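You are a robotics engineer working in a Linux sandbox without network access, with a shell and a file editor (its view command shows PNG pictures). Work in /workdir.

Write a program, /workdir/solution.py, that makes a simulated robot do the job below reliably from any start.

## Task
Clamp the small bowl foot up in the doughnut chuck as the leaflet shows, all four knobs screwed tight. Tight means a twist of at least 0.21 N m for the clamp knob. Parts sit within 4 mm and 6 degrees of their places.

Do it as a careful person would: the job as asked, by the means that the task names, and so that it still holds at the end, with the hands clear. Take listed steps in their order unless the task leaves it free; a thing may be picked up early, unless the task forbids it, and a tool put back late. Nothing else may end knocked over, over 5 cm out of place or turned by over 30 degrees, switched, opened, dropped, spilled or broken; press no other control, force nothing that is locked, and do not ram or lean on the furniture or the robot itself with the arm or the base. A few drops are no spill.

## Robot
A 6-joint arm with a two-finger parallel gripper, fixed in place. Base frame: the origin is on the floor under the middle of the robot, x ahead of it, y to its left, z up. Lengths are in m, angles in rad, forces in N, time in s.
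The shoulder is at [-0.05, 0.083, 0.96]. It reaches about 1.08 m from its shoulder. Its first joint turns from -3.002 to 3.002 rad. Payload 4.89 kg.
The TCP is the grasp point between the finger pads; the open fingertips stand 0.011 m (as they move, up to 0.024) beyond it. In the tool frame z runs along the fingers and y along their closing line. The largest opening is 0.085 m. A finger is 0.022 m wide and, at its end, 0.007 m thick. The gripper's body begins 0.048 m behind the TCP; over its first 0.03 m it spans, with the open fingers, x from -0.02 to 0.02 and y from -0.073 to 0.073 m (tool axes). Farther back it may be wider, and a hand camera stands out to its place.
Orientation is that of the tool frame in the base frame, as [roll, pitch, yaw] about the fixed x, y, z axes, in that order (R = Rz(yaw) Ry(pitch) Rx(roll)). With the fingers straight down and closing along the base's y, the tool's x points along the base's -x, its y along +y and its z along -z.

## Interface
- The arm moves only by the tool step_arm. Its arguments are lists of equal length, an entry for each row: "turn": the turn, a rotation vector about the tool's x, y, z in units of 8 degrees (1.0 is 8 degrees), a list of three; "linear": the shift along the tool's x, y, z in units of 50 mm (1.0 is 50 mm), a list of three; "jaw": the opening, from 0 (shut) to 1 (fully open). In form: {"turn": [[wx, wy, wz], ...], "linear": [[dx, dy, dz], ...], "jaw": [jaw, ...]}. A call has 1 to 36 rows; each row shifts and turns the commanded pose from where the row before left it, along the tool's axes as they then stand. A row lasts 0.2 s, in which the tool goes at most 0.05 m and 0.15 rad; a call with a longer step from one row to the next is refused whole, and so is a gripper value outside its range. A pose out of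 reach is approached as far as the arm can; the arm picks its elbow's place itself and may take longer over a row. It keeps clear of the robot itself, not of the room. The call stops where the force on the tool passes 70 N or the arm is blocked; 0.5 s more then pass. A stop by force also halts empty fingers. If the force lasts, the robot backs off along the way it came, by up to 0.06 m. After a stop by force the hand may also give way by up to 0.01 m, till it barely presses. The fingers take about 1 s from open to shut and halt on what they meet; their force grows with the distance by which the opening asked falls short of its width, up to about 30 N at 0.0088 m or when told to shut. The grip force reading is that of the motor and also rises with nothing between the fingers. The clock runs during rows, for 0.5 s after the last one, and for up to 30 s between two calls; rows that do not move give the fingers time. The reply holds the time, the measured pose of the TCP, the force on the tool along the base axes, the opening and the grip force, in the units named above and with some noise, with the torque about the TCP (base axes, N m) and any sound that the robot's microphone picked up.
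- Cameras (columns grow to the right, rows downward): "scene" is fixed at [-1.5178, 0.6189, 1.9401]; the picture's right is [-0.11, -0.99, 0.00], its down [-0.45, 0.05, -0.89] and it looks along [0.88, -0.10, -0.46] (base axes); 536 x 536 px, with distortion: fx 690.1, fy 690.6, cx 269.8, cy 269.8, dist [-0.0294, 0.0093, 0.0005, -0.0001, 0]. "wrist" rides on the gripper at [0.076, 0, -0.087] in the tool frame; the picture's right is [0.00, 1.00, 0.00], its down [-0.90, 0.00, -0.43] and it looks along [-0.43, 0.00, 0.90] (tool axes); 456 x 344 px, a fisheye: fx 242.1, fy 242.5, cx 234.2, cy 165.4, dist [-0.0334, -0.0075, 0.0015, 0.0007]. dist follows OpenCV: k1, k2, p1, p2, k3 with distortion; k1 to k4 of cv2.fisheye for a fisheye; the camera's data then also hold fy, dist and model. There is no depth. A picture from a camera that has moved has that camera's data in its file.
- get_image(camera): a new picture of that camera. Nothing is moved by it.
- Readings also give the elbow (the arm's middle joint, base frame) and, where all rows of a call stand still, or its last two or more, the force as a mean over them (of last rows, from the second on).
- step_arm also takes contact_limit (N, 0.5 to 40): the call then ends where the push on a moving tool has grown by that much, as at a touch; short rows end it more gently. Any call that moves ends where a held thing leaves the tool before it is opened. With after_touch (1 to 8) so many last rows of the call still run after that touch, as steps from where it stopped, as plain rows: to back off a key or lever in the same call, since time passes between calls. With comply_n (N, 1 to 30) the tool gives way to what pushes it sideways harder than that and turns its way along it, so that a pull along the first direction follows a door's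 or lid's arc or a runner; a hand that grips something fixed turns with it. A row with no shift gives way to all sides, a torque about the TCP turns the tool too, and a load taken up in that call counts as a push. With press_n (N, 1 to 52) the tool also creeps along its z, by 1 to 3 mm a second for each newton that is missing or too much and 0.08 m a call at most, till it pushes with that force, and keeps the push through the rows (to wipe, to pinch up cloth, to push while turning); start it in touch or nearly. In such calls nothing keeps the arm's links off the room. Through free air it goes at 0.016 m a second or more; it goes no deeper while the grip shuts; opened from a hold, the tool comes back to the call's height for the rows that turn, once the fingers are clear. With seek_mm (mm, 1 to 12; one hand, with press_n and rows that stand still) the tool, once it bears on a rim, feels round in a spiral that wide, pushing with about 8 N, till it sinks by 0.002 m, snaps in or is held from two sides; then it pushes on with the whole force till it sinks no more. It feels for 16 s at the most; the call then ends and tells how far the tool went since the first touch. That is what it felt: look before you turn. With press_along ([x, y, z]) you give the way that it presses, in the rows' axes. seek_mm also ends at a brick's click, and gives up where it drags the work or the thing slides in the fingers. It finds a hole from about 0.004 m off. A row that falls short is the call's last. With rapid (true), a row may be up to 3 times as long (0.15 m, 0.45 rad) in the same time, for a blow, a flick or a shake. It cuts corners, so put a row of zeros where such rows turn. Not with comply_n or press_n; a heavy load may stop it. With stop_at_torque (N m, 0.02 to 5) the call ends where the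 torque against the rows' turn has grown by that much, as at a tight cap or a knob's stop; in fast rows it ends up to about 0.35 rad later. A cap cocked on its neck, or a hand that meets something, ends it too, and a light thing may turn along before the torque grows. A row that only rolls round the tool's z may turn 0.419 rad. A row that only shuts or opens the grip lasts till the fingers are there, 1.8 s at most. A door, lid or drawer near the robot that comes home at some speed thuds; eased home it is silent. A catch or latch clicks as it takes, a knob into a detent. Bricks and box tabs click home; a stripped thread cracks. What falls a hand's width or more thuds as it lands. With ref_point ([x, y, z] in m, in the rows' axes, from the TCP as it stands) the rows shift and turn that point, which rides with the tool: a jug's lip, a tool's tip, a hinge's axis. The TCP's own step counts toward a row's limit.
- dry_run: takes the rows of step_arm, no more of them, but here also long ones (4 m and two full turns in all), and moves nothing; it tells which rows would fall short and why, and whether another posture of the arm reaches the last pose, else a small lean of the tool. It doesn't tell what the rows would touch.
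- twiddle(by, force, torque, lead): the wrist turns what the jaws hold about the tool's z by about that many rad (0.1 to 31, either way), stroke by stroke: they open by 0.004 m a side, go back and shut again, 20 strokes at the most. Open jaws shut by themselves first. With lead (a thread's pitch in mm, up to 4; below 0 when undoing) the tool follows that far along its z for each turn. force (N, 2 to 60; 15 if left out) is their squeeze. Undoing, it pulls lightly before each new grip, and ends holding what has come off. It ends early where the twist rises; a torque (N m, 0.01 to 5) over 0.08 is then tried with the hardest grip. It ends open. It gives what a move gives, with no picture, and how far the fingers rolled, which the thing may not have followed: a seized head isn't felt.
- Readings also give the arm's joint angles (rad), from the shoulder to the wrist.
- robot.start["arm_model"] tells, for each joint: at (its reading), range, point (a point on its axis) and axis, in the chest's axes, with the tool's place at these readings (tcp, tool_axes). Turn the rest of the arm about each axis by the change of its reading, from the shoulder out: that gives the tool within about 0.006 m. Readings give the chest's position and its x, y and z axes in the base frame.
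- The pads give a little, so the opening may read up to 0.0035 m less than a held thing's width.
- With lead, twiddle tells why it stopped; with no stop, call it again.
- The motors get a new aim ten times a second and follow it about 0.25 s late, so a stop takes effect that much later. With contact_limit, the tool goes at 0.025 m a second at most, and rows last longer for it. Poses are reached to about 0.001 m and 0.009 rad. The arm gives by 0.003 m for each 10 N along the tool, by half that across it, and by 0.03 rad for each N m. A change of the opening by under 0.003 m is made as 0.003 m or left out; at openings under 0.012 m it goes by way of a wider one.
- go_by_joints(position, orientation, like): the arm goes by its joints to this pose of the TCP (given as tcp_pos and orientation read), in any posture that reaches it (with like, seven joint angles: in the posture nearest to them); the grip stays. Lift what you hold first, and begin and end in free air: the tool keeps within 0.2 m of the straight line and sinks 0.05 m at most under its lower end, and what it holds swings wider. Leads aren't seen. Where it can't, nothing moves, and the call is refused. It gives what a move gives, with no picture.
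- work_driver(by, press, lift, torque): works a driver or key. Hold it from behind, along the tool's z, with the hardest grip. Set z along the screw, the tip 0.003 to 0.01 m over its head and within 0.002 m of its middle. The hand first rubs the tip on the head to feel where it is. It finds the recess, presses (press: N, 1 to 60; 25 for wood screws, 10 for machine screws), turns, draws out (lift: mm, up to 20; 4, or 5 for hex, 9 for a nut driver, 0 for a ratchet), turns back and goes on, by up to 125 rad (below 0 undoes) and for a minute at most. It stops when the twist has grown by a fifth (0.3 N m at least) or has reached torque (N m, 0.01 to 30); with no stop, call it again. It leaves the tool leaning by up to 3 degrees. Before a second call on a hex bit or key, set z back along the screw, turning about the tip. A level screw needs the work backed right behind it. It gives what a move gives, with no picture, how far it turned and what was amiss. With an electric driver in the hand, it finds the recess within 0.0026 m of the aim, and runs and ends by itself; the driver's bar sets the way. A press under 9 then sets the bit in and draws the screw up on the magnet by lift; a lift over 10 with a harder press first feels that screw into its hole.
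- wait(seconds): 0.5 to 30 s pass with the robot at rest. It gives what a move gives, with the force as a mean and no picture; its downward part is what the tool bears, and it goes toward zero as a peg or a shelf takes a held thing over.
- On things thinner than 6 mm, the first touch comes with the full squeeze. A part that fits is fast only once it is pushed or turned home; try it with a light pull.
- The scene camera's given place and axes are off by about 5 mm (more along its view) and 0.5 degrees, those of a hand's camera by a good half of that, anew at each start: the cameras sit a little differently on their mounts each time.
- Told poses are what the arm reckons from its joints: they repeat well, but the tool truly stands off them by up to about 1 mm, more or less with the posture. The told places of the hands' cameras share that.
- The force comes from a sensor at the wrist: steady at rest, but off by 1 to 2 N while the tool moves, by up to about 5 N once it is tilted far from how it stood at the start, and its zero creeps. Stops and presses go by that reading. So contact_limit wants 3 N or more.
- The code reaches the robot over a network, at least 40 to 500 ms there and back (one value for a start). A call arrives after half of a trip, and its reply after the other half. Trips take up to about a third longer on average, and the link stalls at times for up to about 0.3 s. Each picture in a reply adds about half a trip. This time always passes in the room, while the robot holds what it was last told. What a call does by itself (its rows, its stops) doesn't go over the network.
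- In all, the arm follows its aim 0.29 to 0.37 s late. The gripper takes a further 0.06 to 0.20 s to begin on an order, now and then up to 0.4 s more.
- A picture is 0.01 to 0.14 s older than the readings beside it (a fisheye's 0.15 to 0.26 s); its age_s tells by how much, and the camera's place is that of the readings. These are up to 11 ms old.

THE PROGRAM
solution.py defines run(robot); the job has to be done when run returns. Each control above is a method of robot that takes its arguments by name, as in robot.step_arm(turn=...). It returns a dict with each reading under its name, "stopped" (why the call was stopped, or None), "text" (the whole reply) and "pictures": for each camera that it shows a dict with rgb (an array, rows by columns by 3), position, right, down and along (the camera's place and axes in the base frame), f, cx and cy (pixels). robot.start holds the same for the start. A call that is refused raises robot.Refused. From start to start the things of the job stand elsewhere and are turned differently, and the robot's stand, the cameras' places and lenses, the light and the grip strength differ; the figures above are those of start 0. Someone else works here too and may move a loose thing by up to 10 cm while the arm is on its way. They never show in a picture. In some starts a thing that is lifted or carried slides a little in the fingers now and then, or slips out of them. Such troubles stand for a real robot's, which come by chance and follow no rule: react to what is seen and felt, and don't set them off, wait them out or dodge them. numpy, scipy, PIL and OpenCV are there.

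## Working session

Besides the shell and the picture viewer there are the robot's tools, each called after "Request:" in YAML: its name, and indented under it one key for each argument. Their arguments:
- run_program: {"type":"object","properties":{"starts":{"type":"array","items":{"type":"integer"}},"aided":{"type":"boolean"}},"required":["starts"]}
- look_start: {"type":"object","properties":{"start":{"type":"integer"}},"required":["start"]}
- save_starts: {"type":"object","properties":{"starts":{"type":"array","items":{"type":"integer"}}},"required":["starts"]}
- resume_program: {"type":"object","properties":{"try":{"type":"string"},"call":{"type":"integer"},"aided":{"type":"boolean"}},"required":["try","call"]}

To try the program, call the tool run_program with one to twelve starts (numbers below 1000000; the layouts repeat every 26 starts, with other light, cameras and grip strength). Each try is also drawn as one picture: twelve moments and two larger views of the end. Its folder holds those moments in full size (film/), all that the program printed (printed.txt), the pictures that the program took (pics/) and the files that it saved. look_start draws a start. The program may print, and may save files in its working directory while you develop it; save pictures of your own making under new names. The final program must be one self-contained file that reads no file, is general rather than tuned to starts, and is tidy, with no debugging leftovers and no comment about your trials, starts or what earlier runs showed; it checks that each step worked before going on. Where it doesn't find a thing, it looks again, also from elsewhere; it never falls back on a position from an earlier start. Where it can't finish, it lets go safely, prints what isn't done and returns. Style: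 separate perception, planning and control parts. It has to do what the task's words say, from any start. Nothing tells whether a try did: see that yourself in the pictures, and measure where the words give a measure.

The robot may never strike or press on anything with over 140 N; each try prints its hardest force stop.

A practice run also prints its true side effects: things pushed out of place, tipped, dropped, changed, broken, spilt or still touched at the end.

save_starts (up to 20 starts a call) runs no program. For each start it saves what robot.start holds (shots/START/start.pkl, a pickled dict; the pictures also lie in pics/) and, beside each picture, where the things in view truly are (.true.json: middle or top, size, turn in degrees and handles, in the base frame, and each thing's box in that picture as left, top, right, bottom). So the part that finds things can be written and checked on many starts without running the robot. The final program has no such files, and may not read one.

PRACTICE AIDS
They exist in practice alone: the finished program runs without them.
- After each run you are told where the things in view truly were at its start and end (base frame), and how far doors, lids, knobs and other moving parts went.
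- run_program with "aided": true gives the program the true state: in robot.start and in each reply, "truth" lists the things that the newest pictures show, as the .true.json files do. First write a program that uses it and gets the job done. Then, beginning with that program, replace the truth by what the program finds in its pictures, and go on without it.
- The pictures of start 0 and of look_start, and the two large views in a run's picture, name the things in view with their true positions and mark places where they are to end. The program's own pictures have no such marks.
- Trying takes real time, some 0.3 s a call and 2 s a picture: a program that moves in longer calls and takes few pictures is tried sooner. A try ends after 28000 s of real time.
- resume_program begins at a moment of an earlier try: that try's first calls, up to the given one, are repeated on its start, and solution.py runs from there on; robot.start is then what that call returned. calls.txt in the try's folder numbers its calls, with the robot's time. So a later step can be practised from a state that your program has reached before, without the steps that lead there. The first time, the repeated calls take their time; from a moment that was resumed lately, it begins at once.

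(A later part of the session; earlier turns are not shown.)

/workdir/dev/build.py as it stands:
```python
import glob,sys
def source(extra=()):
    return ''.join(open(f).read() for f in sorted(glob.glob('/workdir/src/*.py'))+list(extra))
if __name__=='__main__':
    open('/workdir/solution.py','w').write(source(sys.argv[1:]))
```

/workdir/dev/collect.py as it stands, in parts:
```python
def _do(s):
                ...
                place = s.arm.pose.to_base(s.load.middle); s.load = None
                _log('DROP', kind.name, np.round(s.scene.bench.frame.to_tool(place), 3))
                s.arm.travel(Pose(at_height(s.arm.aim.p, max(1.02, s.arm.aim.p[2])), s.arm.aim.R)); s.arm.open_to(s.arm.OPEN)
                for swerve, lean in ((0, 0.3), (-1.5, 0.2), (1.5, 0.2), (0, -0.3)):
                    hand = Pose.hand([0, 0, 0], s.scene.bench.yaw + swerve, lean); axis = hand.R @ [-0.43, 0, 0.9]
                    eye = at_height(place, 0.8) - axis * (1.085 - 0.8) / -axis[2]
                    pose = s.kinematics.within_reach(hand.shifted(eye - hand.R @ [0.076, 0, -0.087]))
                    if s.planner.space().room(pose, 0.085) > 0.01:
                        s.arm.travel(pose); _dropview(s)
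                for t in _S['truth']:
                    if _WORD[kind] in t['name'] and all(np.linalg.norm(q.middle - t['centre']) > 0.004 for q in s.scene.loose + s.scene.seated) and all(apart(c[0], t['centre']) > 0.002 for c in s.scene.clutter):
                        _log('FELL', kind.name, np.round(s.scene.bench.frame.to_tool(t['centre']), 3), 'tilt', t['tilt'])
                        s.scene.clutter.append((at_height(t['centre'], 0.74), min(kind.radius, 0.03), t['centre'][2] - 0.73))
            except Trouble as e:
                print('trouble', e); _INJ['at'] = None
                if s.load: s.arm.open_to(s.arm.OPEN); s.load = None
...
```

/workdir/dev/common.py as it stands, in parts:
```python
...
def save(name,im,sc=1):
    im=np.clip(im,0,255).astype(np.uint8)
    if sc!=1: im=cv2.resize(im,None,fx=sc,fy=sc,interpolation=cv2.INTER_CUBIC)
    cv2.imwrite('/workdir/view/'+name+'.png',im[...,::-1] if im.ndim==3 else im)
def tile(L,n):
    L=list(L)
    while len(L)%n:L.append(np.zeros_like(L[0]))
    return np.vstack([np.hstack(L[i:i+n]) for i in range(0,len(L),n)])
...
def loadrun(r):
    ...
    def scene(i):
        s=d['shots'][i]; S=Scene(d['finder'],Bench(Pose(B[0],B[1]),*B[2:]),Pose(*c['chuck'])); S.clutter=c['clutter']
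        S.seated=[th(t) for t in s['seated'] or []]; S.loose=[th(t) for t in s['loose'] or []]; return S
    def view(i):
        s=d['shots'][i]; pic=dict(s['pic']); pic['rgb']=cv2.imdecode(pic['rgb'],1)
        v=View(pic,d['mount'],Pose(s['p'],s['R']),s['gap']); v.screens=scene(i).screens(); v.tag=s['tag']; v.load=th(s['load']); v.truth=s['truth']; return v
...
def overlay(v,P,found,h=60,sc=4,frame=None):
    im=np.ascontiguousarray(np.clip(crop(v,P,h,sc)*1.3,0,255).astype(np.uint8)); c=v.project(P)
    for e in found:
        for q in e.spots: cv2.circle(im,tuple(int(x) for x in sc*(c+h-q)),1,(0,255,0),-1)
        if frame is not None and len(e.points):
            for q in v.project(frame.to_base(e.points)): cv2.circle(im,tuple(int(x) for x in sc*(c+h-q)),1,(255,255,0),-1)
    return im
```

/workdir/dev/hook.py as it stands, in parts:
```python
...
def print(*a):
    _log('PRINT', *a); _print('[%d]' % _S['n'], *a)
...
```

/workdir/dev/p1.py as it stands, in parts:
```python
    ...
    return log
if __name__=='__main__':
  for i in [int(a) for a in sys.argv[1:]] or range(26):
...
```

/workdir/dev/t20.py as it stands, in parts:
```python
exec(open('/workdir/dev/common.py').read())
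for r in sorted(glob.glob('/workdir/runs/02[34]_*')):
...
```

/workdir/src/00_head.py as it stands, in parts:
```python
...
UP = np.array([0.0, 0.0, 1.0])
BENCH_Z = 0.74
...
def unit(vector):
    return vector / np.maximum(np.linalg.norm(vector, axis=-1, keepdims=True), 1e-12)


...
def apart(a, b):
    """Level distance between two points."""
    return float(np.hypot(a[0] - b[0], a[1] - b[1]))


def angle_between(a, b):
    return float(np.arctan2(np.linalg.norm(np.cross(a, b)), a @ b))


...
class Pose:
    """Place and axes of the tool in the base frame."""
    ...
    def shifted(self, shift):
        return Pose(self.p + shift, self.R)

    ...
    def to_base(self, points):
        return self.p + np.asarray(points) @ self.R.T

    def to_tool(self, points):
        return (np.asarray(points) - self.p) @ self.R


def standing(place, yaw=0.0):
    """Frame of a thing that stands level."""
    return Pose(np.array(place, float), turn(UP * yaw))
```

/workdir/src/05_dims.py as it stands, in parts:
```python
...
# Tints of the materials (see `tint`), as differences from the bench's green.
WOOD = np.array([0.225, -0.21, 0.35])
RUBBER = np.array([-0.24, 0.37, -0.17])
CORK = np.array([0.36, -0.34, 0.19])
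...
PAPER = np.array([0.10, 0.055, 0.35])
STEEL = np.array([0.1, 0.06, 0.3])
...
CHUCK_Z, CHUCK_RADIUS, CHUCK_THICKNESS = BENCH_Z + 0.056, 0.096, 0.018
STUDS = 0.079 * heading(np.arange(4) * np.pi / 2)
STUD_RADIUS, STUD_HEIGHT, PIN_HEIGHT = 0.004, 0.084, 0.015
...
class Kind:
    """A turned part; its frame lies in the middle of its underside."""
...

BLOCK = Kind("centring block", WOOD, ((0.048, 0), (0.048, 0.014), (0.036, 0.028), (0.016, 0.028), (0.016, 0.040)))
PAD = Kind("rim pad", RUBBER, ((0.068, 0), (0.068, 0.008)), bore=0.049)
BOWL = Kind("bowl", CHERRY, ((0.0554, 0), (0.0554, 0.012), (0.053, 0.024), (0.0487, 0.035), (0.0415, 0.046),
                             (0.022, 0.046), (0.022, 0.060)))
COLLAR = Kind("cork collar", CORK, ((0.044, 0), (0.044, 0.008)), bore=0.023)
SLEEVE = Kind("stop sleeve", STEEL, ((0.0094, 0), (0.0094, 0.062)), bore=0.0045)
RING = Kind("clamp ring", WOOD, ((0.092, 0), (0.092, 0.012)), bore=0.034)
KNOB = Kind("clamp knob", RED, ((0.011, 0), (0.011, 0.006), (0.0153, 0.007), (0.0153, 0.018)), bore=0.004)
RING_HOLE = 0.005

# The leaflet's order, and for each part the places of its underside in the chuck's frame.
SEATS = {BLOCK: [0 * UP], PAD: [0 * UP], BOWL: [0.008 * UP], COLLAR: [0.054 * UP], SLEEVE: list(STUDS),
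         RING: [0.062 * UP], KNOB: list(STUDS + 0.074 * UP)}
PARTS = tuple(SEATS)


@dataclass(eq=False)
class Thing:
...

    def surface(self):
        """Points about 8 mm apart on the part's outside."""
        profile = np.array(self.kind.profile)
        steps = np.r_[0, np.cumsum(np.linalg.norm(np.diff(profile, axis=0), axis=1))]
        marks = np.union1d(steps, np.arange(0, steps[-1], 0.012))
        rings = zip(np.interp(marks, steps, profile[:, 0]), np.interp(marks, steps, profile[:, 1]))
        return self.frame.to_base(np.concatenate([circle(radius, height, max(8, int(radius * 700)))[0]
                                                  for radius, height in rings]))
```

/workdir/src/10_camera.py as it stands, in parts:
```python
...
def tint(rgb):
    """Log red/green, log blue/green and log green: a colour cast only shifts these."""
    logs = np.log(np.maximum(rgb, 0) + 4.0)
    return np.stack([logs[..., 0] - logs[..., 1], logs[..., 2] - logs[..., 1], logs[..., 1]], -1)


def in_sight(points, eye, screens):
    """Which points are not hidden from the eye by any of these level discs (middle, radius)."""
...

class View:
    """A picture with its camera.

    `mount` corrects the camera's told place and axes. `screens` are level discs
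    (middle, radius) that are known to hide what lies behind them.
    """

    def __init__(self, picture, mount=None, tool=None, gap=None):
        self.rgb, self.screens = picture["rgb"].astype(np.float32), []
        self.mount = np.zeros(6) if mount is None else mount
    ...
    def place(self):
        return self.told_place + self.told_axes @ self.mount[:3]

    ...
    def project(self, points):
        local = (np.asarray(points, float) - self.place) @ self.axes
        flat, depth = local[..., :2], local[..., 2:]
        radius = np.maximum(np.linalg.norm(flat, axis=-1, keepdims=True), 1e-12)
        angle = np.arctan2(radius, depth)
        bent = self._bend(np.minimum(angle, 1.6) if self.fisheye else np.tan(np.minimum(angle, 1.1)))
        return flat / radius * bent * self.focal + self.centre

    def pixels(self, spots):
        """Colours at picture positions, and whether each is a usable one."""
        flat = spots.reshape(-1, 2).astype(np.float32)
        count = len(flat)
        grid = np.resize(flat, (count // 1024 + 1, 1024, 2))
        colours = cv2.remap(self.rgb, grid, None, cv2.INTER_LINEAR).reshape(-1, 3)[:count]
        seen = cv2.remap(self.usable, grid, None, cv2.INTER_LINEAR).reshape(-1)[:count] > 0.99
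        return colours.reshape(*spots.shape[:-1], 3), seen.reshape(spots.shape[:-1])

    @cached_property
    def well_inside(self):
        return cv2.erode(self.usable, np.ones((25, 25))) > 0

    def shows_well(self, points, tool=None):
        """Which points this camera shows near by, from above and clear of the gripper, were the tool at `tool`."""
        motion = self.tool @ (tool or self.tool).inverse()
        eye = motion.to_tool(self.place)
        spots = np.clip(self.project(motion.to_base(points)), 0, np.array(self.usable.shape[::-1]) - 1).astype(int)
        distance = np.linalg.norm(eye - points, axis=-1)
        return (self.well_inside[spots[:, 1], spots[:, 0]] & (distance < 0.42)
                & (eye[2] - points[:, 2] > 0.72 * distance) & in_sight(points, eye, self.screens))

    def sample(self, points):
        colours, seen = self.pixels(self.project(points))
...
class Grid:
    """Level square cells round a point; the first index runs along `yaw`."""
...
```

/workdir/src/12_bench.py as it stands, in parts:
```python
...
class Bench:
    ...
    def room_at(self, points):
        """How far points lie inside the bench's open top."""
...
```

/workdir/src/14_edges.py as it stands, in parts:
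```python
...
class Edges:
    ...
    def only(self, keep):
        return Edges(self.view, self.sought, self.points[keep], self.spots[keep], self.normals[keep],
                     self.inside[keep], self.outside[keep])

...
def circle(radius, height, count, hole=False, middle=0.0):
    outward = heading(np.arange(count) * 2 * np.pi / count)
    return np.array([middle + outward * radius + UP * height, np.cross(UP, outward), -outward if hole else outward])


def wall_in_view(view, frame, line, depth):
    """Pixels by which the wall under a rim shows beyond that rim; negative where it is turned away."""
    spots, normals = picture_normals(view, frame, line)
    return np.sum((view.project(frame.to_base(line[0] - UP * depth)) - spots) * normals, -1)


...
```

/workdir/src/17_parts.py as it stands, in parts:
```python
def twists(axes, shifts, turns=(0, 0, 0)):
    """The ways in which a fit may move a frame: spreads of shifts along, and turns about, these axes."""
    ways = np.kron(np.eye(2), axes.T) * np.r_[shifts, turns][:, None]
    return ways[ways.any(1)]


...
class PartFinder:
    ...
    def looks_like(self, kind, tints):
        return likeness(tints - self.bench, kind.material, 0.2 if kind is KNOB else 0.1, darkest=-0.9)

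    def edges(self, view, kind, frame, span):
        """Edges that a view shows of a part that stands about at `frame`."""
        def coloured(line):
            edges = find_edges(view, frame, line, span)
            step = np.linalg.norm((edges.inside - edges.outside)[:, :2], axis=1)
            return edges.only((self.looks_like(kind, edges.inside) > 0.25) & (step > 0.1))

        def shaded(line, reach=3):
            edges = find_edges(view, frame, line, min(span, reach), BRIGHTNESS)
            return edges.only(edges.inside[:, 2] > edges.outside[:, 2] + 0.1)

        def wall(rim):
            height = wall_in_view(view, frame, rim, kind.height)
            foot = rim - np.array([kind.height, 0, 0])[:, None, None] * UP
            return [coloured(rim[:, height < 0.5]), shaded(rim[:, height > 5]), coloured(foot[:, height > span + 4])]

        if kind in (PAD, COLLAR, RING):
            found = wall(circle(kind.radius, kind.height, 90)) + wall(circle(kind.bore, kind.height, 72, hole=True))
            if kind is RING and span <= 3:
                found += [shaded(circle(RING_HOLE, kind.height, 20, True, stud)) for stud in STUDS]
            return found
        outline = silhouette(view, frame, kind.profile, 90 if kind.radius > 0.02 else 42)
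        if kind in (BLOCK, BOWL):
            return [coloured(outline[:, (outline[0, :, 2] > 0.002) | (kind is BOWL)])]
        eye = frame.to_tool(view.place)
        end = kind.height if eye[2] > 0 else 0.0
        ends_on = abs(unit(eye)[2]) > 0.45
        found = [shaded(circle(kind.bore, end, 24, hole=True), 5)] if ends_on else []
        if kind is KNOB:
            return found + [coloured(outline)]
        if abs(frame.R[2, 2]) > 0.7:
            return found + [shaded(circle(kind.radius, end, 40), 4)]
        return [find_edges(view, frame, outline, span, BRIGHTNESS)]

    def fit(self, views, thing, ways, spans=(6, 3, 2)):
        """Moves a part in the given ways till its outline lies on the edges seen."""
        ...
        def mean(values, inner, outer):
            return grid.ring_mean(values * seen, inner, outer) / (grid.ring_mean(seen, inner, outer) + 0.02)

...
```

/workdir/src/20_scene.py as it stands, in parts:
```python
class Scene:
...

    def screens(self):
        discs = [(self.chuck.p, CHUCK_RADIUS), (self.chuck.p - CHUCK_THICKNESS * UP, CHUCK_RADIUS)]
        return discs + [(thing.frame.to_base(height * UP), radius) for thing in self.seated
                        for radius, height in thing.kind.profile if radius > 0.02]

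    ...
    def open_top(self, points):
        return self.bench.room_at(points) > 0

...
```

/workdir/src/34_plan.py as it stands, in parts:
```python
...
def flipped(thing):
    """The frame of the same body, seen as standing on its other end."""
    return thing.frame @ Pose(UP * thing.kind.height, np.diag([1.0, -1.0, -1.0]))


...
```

View /workdir/view/a.png

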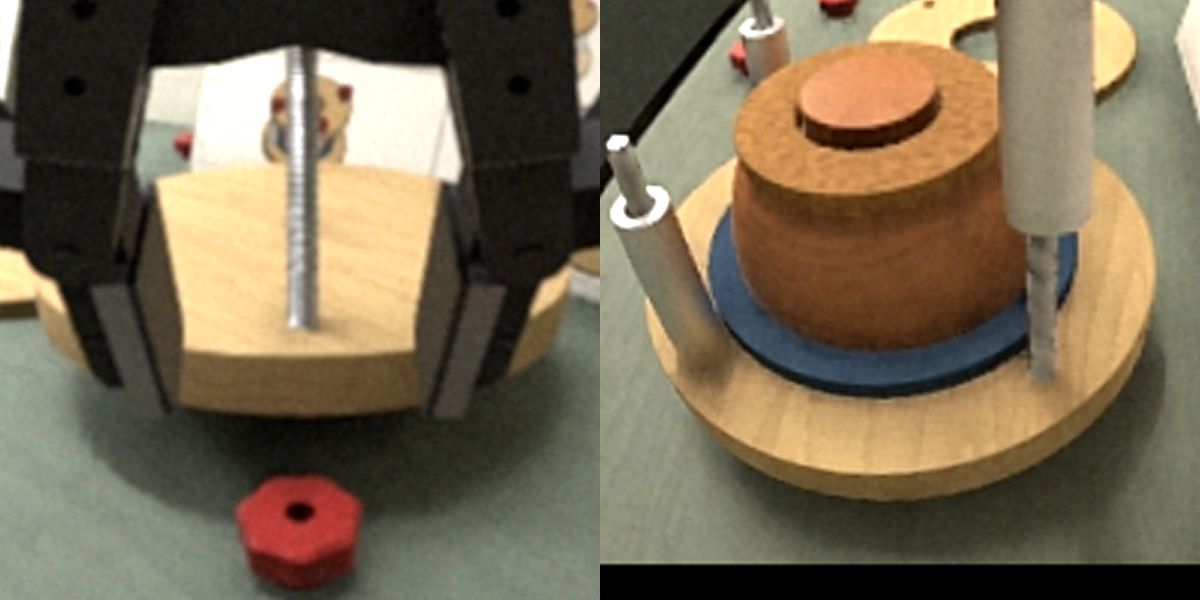

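```bash
cd /workdir && export OMP_NUM_THREADS=1 OPENBLAS_NUM_THREADS=1; cp -r src dev/src_v1 && python3 - <<'E'
p='src/05_dims.py'; s=open(p).read()
s=s.replace("WOOD = np.array([0.225, -0.21, 0.35])\n","WOOD = np.array([0.232, -0.225, 0.3])\nPALE_WOOD = np.array([0.195, -0.188, 0.2])\n")
s=s.replace('Kind("centring block", WOOD, ((0.048, 0), (0.048, 0.014), (0.036, 0.028), (0.016, 0.028), (0.016, 0.040)))','Kind("centring block", PALE_WOOD,\n             ((0.048, 0), (0.048, 0.014), (0.036, 0.028), (0.016, 0.028), (0.016, 0.040)))')
s=s.replace("RING_HOLE = 0.005\n","""RING_HOLE = 0.005
DISC = Kind("chuck", WOOD, ((CHUCK_RADIUS, 0), (CHUCK_RADIUS, CHUCK_THICKNESS)))
STUD = Kind("stud", STEEL, ((STUD_RADIUS, 0), (STUD_RADIUS, STUD_HEIGHT)))
""")
open(p,'w').write(s)

p='src/10_camera.py'; s=open(p).read()
s=s.replace('''    def pixels(self, spots):
        """Colours at picture positions, and whether each is a usable one."""
        flat = spots.reshape(-1, 2).astype(np.float32)
        count = len(flat)
        grid = np.resize(flat, (count // 1024 + 1, 1024, 2))
        colours = cv2.remap(self.rgb, grid, None, cv2.INTER_LINEAR).reshape(-1, 3)[:count]
        seen = cv2.remap(self.usable, grid, None, cv2.INTER_LINEAR).reshape(-1)[:count] > 0.99
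        return colours.reshape(*spots.shape[:-1], 3), seen.reshape(spots.shape[:-1])
''','''    def pixels(self, spots):
        """Colours at picture positions, and whether each is a usable one."""
        return look_up(self.rgb, spots), look_up(self.usable, spots) > 0.99

    def on_level(self, z):
        """For each pixel, where its ray comes down to this height (far off if it never does)."""
        rays = self.rays(np.moveaxis(np.indices(self.usable.shape)[::-1], 0, -1))
        return self.place + rays * (z - self.place[2]) / np.minimum(rays[..., 2:], -0.01)

    def cover(self, thing):
        """Mask of the pixels that a thing covers."""
        def rim(radius, height):
            return np.round(self.project(thing.frame.to_base(circle(radius, height, 36)[0]))).astype(np.int32)

        mask, kind = np.zeros(self.usable.shape, np.uint8), thing.kind
        if (thing.middle - self.place) @ self.axes[:, 2] > 0:
            for low, high in zip(kind.profile, kind.profile[1:]):
                cv2.fillConvexPoly(mask, cv2.convexHull(np.concatenate([rim(*low), rim(*high)])), 1)
            if kind in FLAT:
                holes = [cv2.fillPoly(np.zeros_like(mask), [rim(kind.bore, end)], 1) for end in (0, kind.height)]
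                mask[(holes[0] & holes[1]) > 0] = 0
        return mask > 0
''')
s=s.replace('''class View:
''','''def look_up(image, spots):
    """An image's values between its pixels; 0 outside it."""
    flat = spots.reshape(-1, 2).astype(np.float32)
    values = cv2.remap(image, np.resize(flat, (len(flat) // 1024 + 1, 1024, 2)), None, cv2.INTER_LINEAR)
    return values.reshape(-1, *image.shape[2:])[:len(flat)].reshape(*spots.shape[:-1], *image.shape[2:])


class View:
''')
open(p,'w').write(s)
p='src/05_dims.py'; s=open(p).read()
s=s.replace("PARTS = tuple(SEATS)\n","PARTS, FLAT = tuple(SEATS), (PAD, COLLAR, RING)\n")
s=s.replace('''    def surface(self):''','''    def flipped(self):
        """The same body, taken to stand on its other end."""
        return Thing(self.kind, self.frame @ Pose(UP * self.kind.height, np.diag([1.0, -1.0, -1.0])))

    def surface(self):''')
open(p,'w').write(s)

p='src/17_parts.py'; s=open(p).read()
s=s.replace('''            step = np.linalg.norm((edges.inside - edges.outside)[:, :2], axis=1)
            return edges.only((self.looks_like(kind, edges.inside) > 0.25) & (step > 0.1))
''','''            step = np.linalg.norm((edges.inside - edges.outside) * [1, 1, 0.5], axis=1)
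            return edges.only((self.looks_like(kind, edges.inside) > 0.25) & (step > 0.06))
''')
s=s.replace('''            height = wall_in_view(view, frame, rim, kind.height)
            foot = rim - np.array([kind.height, 0, 0])[:, None, None] * UP
''','''            depth = 2 * end - kind.height
            height = wall_in_view(view, frame, rim, depth)
            foot = rim - np.array([depth, 0, 0])[:, None, None] * UP
''')
s=s.replace('''        if kind in (PAD, COLLAR, RING):
            found = wall(circle(kind.radius, kind.height, 90)) + wall(circle(kind.bore, kind.height, 72, hole=True))
            if kind is RING and span <= 3:
                found += [shaded(circle(RING_HOLE, kind.height, 20, True, stud)) for stud in STUDS]
''','''        eye = frame.to_tool(view.place)
        end = kind.height if eye[2] > 0 else 0.0
        if kind in FLAT:
            found = wall(circle(kind.radius, end, 90)) + wall(circle(kind.bore, end, 72, hole=True))
            if kind is RING and span <= 3:
                found += [shaded(circle(RING_HOLE, end, 20, True, stud)) for stud in STUDS]
''')
s=s.replace('''        eye = frame.to_tool(view.place)
        end = kind.height if eye[2] > 0 else 0.0
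        ends_on''','''        ends_on''')
open(p,'w').write(s)
E
cat > src/18_fallen.py <<'E'


def signs_of(kind, view, scene):
    """For each pixel, from 1 down to -1: how much it speaks for a part of this kind that the scene does not know of."""
    shade = tint(cv2.GaussianBlur(view.rgb, (0, 0), 0.8)) - scene.finder.bench
    due = np.where(scene.open_top(view.on_level(BENCH_Z))[..., None], 0.0, PAPER[:2])
    for thing in sorted(scene.things(), key=lambda thing: thing.middle[2]):
        due[view.cover(thing)] = (kind if thing.kind.material is None else thing.kind).material[:2]
    contrast = np.sum((due - kind.material[:2]) ** 2, -1)
    nearer = np.sum((shade[..., :2] - due) ** 2 - (shade[..., :2] - kind.material[:2]) ** 2, -1)
    signs = np.clip(2 * nearer / (contrast + 0.001), -1, 1) * (contrast > 0.001)
    alike = scene.finder.looks_like(kind, shade + scene.finder.bench)
    return (np.minimum(signs, 5 * alike - 1) * view.usable).astype(np.float32)


def leads(kind, view, scene):
    """Rough places of the patches in a view that may be an unknown part of this kind, the largest first."""
    points = view.on_level(BENCH_Z + 0.01)
    high = view.on_level(CHUCK_Z + 0.04)
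    on_chuck = np.linalg.norm((high - scene.chuck.p)[..., :2], axis=-1) < CHUCK_RADIUS
    points[on_chuck] = high[on_chuck]
    area = (np.linalg.norm(points - view.place, axis=-1) / view.focal[0]) ** 2
    mask = (signs_of(kind, view, scene) > 0.3) & (scene.bench.room_at(points) > -0.005) & (area < 0.0025 ** 2)
    labels, count = ndimage.label(ndimage.binary_opening(mask, np.ones((3, 3))))
    sizes = ndimage.sum_labels(area, labels, np.arange(1, count + 1))
    least = 0.15 * kind.radius * max(kind.radius, kind.height)
    return [points[labels == 1 + index].mean(0) for index in np.argsort(-sizes) if sizes[index] > least]


def frames_along(axes):
    """Rotation matrices whose z lies along these directions."""
    side = unit(np.cross(axes, [0.31, 0.95, 0.02]))
    return np.stack([side, np.cross(axes, side), axes], -1)


def likely_poses(kind, views, scene, near, count=6):
    """Poses round a place in which a part would fill its signs in all views, by a random search from many sides."""
    grid = Grid(near, kind.radius + 0.07, kind.radius + 0.07, 0.003)
    cells = grid.points(BENCH_Z)[:, :, None] + np.arange(0, 0.15 + kind.radius, grid.cell)[:, None] * UP
    volume = np.mean([look_up(signs_of(kind, view, scene), view.project(cells))
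                      * in_sight(cells, view.place, view.screens) for view in views], 0)
    volume[scene.bench.room_at(cells - (cells[..., 2:] - BENCH_Z) * 0.4 * scene.bench.frame.R[:, 0]) < -0.003] = -1
    random = np.random.default_rng(0)
    shape = 0.92 * random.permutation(Thing(kind, standing(-UP * kind.height / 2)).surface())[:80]
    seeds = cells[volume >= 0.75 * ndimage.gaussian_filter(volume, 1).max()]
    axes = np.repeat(unit(random.normal(size=(60, 1, 3))), 200, axis=1)
    middles = random.choice(seeds, axes.shape[:2]) - np.einsum("abij,abj->abi", frames_along(axes),
                                                               random.choice(shape, axes.shape[:2]))
    for spread in np.geomspace(1, 0.12, 8):
        points = middles[:, :, None] + shape @ np.swapaxes(frames_along(axes), -1, -2)
        index = np.moveaxis(points - cells[0, 0, 0], -1, 0) / grid.cell
        scores = ndimage.map_coordinates(volume, index, order=1, cval=-1).mean(-1)
        best = np.arange(len(scores)), scores.argmax(1)
        noise = random.normal(size=(2, *axes.shape)) * spread
        noise[:, :, 0] = 0
        middles = middles[best][:, None] + noise[0] * (0.003 + 0.1 * kind.radius)
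        axes = unit(axes[best][:, None] + noise[1] * 0.2)
    things = []
    for group in np.argsort(-scores.max(1)):
        middle, axis = middles[group, 0], axes[group, 0]
        if kind in SYMMETRIC and axis[2] < 0:
            axis = -axis
        if all(angle_between(axis, known.frame.R[:, 2]) > 0.5 or np.linalg.norm(middle - known.middle) > 0.015
               for known in things):
            things.append(Thing(kind, Pose(middle - axis * kind.height / 2, frames_along(axis))))
    return things[:count]


def find_fallen(kind, views, scene, near):
    """Match for a part that lies in any pose near a place."""
    ways = twists(np.eye(3), (0.01, 0.01, 0.01), (0.2, 0.2, 0.2))
    matches = [scene.finder.fit(views, thing, ways, (7, 4, 2, 2)) for thing in likely_poses(kind, views, scene, near)]
    return max(matches, key=lambda match: match.hits)
E
python3 - <<'E'
p='/workdir/src/05_dims.py'; s=open(p).read()
s=s.replace("PARTS, FLAT = tuple(SEATS), (PAD, COLLAR, RING)\n","PARTS = tuple(SEATS)\nFLAT, SYMMETRIC = (PAD, COLLAR, RING), (PAD, COLLAR, RING, SLEEVE)\n")
open(p,'w').write(s)
p='/workdir/src/20_scene.py'; s=open(p).read()
s=s.replace('''    def screens(self):''','''    def things(self):
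        disc = Thing(DISC, self.chuck.shifted(-CHUCK_THICKNESS * UP))
        studs = [Thing(STUD, standing(foot)) for foot in self.chuck.to_base(STUDS)]
        clutter = [Thing(Kind("clutter", None, ((radius, 0), (radius, height))), standing(foot))
                   for foot, radius, height in self.clutter]
        return [disc] + studs + self.seated + self.loose + clutter

    def screens(self):''')
open(p,'w').write(s)
E
cat > dev/t21.py <<'E'
exec(open('/workdir/dev/common.py').read())
import re
WORD={BLOCK:'block',PAD:'pad',BOWL:'bowl',COLLAR:'collar',SLEEVE:'stop sleeve',RING:'clamp ring',KNOB:'clamp knob'}
def cases(kinds=PARTS):
    for r in sorted(glob.glob('/workdir/runs/024_*')):
        d=loadrun(r.split('/')[-1]); S=d['shots']
        drops=[l for l in open(r+'/log.txt') if ' DROP ' in l]
        idx=[i for i,s in enumerate(S) if s['tag']=='_dropview' and S[i-1]['tag']!='_dropview']; fallen=[]
        base=[c for c in d['sc'](0).clutter if c[2]==min(5*(c[1]-0.004),0.16) or abs(c[2]-min(5*(c[1]-0.004),0.16))<1e-6]
        for i,l in zip(idx,drops):
            kind=[k for k in PARTS if k.name in l][0]; J=[i]
            while J[-1]+1<len(S) and S[J[-1]+1]['tag']=='_dropview': J.append(J[-1]+1)
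            sc=d['sc'](i); sc.clutter=list(base)
            T=[t for j in J for t in S[j]['truth']]
            new=[t for t in T if WORD[kind] in t['name'] and t['centre'][2]>.7 and all(np.linalg.norm(q.middle-t['centre'])>0.006 for q in sc.loose+sc.seated)]
            new=list({tuple(np.round(t['centre'],2)):t for t in new}.values())
            fresh=[t for t in new if all(np.linalg.norm(np.subtract(t['centre'],f))>.01 for f in fallen)]; fallen+=[t['centre'] for t in new]
            if kind in kinds and fresh: yield r[-2:],i,kind,sc,[d['view'](j) for j in J],fresh[0],new
if __name__=='__main__':
  kinds=[k for k in PARTS if any(w in k.name for w in sys.argv[1:])]; L=[]
  for r,i,kind,sc,V,t,new in cases(kinds):
    t0=time.time(); c=np.array(t['centre'])
    ld=[min([apart(p,c) for p in leads(kind,v,sc)]+[9]) for v in V]; nl=len(leads(kind,V[0],sc))
    m=find_fallen(kind,V,sc,c+[0.015,-0.01,0]); tt=min(new,key=lambda q:np.linalg.norm(m.thing.middle-q['centre']))
    tilt=np.degrees(m.thing.tilt); e=(m.thing.middle-tt['centre'])*1000; dt=abs(tilt-tt['tilt']); dt=min(dt,abs(180-tilt-tt['tilt'])) if kind in SYMMETRIC else dt
    bad=np.linalg.norm(e)>5 or dt>8
    print(r,i,kind.name[-6:],'z%.0f'%((c[2]-.74)*1000),'leads',nl,[int(x*1000) if x<.1 else -1 for x in ld],'hits',m.hits,'%.2f'%m.share,'err',np.round(e).astype(int),'tilt %.0f/%d'%(tilt,tt['tilt']),'%.0fs'%(time.time()-t0),'BAD'*int(bad))
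E
python3 dev/t21.py pad collar ring bowl block
```

```text
64 38 p ring z65 leads 1 [14, 21, 9, 12] hits 457 0.52 err [2 0 0] tilt 41/41 5s 
65 48 p ring z37 leads 1 [8, 8, 20, 23] hits 453 0.63 err [-1 -1  0] tilt 20/20 4s 
66 11  block z31 leads 2 [9, 19, 45, 8] hits 90 0.80 err [ 4 -4 -2] tilt 19/14 1s BAD
66 17 im pad z44 leads 1 [46, 2, 58, 18] hits 293 0.81 err [ 1 -1 -1] tilt 36/36 3s 
66 23 bowl z95 leads 1 [5, 29, 13, 7] hits 335 0.93 err [ 1 -1  1] tilt 166/166 1s 
66 29 collar z91 leads 3 [16, 10, 23, 29] hits 199 0.39 err [ 0 -1  1] tilt 45/134 2s 
66 54 p ring z36 leads 1 [16, 21, 21, 4] hits 442 0.58 err [ 1 -1  0] tilt 19/19 3s 
67 10 im pad z4 leads 1 [11, 7, 10, 36] hits 328 1.00 err [-1  1 -1] tilt 0/0 2s 
67 16 bowl z86 leads 1 [25, 21, 14, 7] hits 285 0.79 err [0 1 0] tilt 0/0 1s 
67 22 collar z4 leads 2 [7, 1, 7, 3] hits 409 1.00 err [0 0 0] tilt 0/0 2s 
67 50 p ring z85 leads 2 [16, 30, -1, 11] hits 122 0.13 err [-2  3  3] tilt 68/64 3s 
68 20 bowl z30 leads 1 [1, 3, 2, 1] hits 309 0.86 err [1 0 0] tilt 1/0 2s 
68 26 collar z4 leads 1 [6, 5, 5, 0] hits 410 1.00 err [1 0 0] tilt 0/0 2s 
68 55 p ring z6 leads 2 [11, 41, 64, 8] hits 321 0.53 err [1 0 1] tilt 0/180 4s 
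69 14 bowl z30 leads 1 [7, 22, -1, 3] hits 265 1.00 err [1 0 1] tilt 1/0 2s 
69 20 collar z81 leads 3 [2, 12, 12, 2] hits 322 0.81 err [ 1 -1 -1] tilt 27/29 2s 
70 20 collar z4 leads 2 [7, 3, 6, 2] hits 394 1.00 err [-1  0 -1] tilt 1/0 3s 
70 50 p ring z6 leads 1 [11, 38, 45, 15] hits 543 0.96 err [-1  0  0] tilt 0/180 4s 
71 18 im pad z4 leads 1 [10, 4, 11, 33] hits 334 1.00 err [3 0 0] tilt 0/0 2s 
71 24 bowl z89 leads 1 [7, 9, 6, 10] hits 315 0.88 err [ 1 -1  1] tilt 171/172 2s 
71 30 collar z17 leads 3 [5, 3, 5, 2] hits 392 1.00 err [ 3  0 -1] tilt 17/17 2s 
71 59 p ring z6 leads 1 [7, 7, 14, 4] hits 627 0.86 err [ 2 -1  0] tilt 0/0 3s 
```

```bash
cd /workdir && export OMP_NUM_THREADS=1 OPENBLAS_NUM_THREADS=1; (python3 dev/t21.py knob > /tmp/k.txt 2>&1 &  python3 dev/t21.py sleeve > /tmp/s.txt 2>&1; wait); cat /tmp/k.txt /tmp/s.txt
```

```text
64 44 p knob z127 leads 1 [44, 33, 42, 6] hits 214 0.85 err [2 0 1] tilt 2/0 2s 
64 50 p knob z9 leads 1 [84, 2, 2, 73] hits 174 0.71 err [ 2 -1  2] tilt 175/180 2s 
64 62 p knob z147 leads 1 [81, -1, 64, 14] hits 174 0.69 err [2 1 2] tilt 174/0 2s BAD
65 54 p knob z131 leads 1 [43, 34, 46, 3] hits 221 0.88 err [-1 -2  1] tilt 28/24 2s 
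65 60 p knob z16 leads 1 [86, 11, 9, 11] hits 57 0.50 err [0 1 2] tilt 73/90 2s BAD
65 66 p knob z16 leads 1 [-1, -1, -1, -1] hits 0 0.00 err [33 10 -2] tilt 28/90 1s BAD
65 72 p knob z16 leads 2 [6, -1, -1, 6] hits 89 0.48 err [-2 -5  4] tilt 145/90 2s BAD
66 60 p knob z9 leads 1 [1] hits 63 0.95 err [ 5  5 -6] tilt 163/0 1s BAD
67 56 p knob z9 leads 1 [0, 2, 6, 1] hits 240 0.92 err [ 1  0 -2] tilt 8/180 1s BAD
67 62 p knob z9 leads 1 [3, 1, 54, 1] hits 204 0.94 err [0 1 1] tilt 5/0 1s 
67 68 p knob z9 leads 2 [4, 1, 5, 2] hits 228 0.89 err [0 1 1] tilt 1/0 1s 
67 74 p knob z9 leads 2 [2, 1, 3, 1] hits 247 0.96 err [0 0 1] tilt 3/0 1s 
68 61 p knob z9 leads 1 [2, 3, 1, 0] hits 110 0.58 err [ 1 -2  8] tilt 104/0 1s BAD
68 73 p knob z9 leads 1 [1, 2, 1, 1] hits 246 0.94 err [ 1 -1  0] tilt 6/0 1s 
68 79 p knob z16 leads 1 [16, 20, 46, 19] hits 226 0.89 err [ 0 -1  1] tilt 4/0 1s 
69 51 p knob z9 leads 1 [-1, 1, 37, 43] hits 93 0.79 err [0 0 1] tilt 175/180 1s 
69 57 p knob z65 leads 2 [11, 14, 32, 11] hits 200 0.78 err [ 0 -1  1] tilt 178/180 1s 
70 56 p knob z16 leads 1 [7, 5, 17, 8] hits 109 0.66 err [-3  0  1] tilt 79/90 2s BAD
70 62 p knob z9 leads 2 [1, 2, 3, 0] hits 235 0.90 err [-2 -1  1] tilt 4/0 2s 
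70 68 p knob z15 leads 3 [0, 3, 44, 3] hits 202 0.91 err [-1  0  1] tilt 58/56 2s 
70 74 p knob z9 leads 4 [0, -1, -1, 2] hits 150 0.79 err [-2  1  1] tilt 170/180 1s BAD
71 65 p knob z16 leads 2 [6, 2, -1, 2] hits 80 0.51 err [ 1 -6  0] tilt 113/92 1s BAD
71 71 p knob z21 leads 3 [11, 6, 17, 3] hits 221 0.86 err [ 1 -1  1] tilt 8/0 1s 
65 24 sleeve z9 leads 1 [1, 6, 2, 2] hits 111 0.68 err [-1 -2  7] tilt 76/90 2s BAD
65 30 sleeve z9 leads 2 [2, 39, 3, 2] hits 103 0.61 err [ 0 -3  6] tilt 102/90 2s BAD
65 36 sleeve z31 leads 3 [35, 38, 36, 3] hits 233 0.91 err [-1  0  0] tilt 2/180 2s 
65 42 sleeve z31 leads 4 [53, 48, 32, 15] hits 217 0.85 err [-1  0  0] tilt 2/0 2s 
66 35 sleeve z9 leads 1 [-1, -1, -1, -1] hits 41 0.67 err [73  5 37] tilt 80/90 1s BAD
66 41 sleeve z31 leads 4 [44, -1, 26, 12] hits 195 0.76 err [0 0 0] tilt 2/0 2s 
66 48 sleeve z9 leads 3 [2, 15, 0, 1] hits 102 0.61 err [ 2 -1  3] tilt 88/90 1s 
67 28 sleeve z9 leads 1 [2, 1, 1] hits 85 0.67 err [0 1 6] tilt 93/90 1s BAD
67 33 sleeve z9 leads 2 [3, 70, 3, 1] hits 110 0.65 err [1 1 5] tilt 82/90 1s BAD
67 39 sleeve z9 leads 3 [2, 1, 18] hits 51 0.50 err [0 2 5] tilt 92/90 1s 
67 44 sleeve z87 leads 3 [20, 14, 19, 4] hits 174 0.68 err [-1  1  0] tilt 2/0 1s 
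68 32 sleeve z9 leads 3 [1, 2, 2, 1] hits 125 0.74 err [2 0 3] tilt 90/90 1s 
68 38 sleeve z9 leads 4 [6, 8, 8, 8] hits 116 0.69 err [ 2 -1  4] tilt 90/90 1s 
68 44 sleeve z87 leads 4 [55, 68, 14, 11] hits 220 0.86 err [ 0 -1  0] tilt 2/0 2s 
68 50 sleeve z9 leads 4 [2, 2, 6] hits 71 0.66 err [ 4 -1  4] tilt 81/90 1s BAD
69 26 sleeve z9 leads 4 [2, 3, 23, 3] hits 100 0.72 err [ 0 -2  7] tilt 78/90 1s BAD
69 32 sleeve z9 leads 6 [58, 1, 62, 14] hits 71 0.63 err [ 2 -2 12] tilt 70/90 1s BAD
69 38 sleeve z31 leads 4 [51, 30, 33, 13] hits 226 0.88 err [2 1 0] tilt 4/0 2s 
70 32 sleeve z87 leads 1 [24, 87, 21, 2] hits 176 0.69 err [-2  3  0] tilt 4/0 2s 
70 38 sleeve z31 leads 2 [38, 35, 30, 15] hits 195 0.76 err [-2  0  0] tilt 1/0 2s 
70 44 sleeve z31 leads 5 [55, -1, -1, -1] hits 44 0.35 err [ -2 -38  49] tilt 76/0 2s BAD
71 36 sleeve z50 leads 3 [27, 49, 27, 24] hits 202 0.79 err [2 0 0] tilt 4/0 2s 
71 42 sleeve z31 leads 3 [89, 42, 34, 25] hits 37 0.26 err [60 33 56] tilt 66/0 1s BAD
71 48 sleeve z9 leads 3 [-1, -1, 13, 16] hits 33 0.79 err [ 2 -1 12] tilt 71/90 1s BAD
71 54 sleeve z31 leads 3 [46, 42, 35, 7] hits 186 0.73 err [ 0 -5  0] tilt 5/0 2s 
```

```bash
cd /workdir && export OMP_NUM_THREADS=1 OPENBLAS_NUM_THREADS=1; cat > dev/t22.py <<'E'
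__name__='x'; exec(open('/workdir/dev/t21.py').read())
want={tuple(a.split(':')) for a in sys.argv[1:]}; L=[]
for r,i,kind,sc,V,t,new in cases():
    if (r,str(i)) not in want: continue
    c=np.array(t['centre']); m=find_fallen(kind,V,sc,c+[0.015,-0.01,0]); print(r,i,t['size'],t['tilt'])
    for v in (V*2)[:4]:
        h=22 if kind is KNOB else 36
        L.append(overlay(v,c,sc.finder.edges(v,kind,m.thing.frame,2),h,220/2/h)[:220,:220])
save('a',tile([cv2.resize(x,(220,220)) for x in L],8))
E
python3 dev/t22.py 64:62 65:60 67:56 68:61 70:56 71:65 65:24 67:28 68:50 69:32
```

```text
64 62 [0.032, 0.032, 0.018] 0
65 24 [0.019, 0.019, 0.062] 90
65 60 [0.032, 0.032, 0.018] 90
67 28 [0.019, 0.019, 0.062] 90
67 56 [0.032, 0.032, 0.018] 180
68 50 [0.019, 0.019, 0.062] 90
68 61 [0.032, 0.032, 0.018] 0
69 32 [0.019, 0.019, 0.062] 90
70 56 [0.032, 0.032, 0.018] 90
71 65 [0.032, 0.032, 0.018] 92
```

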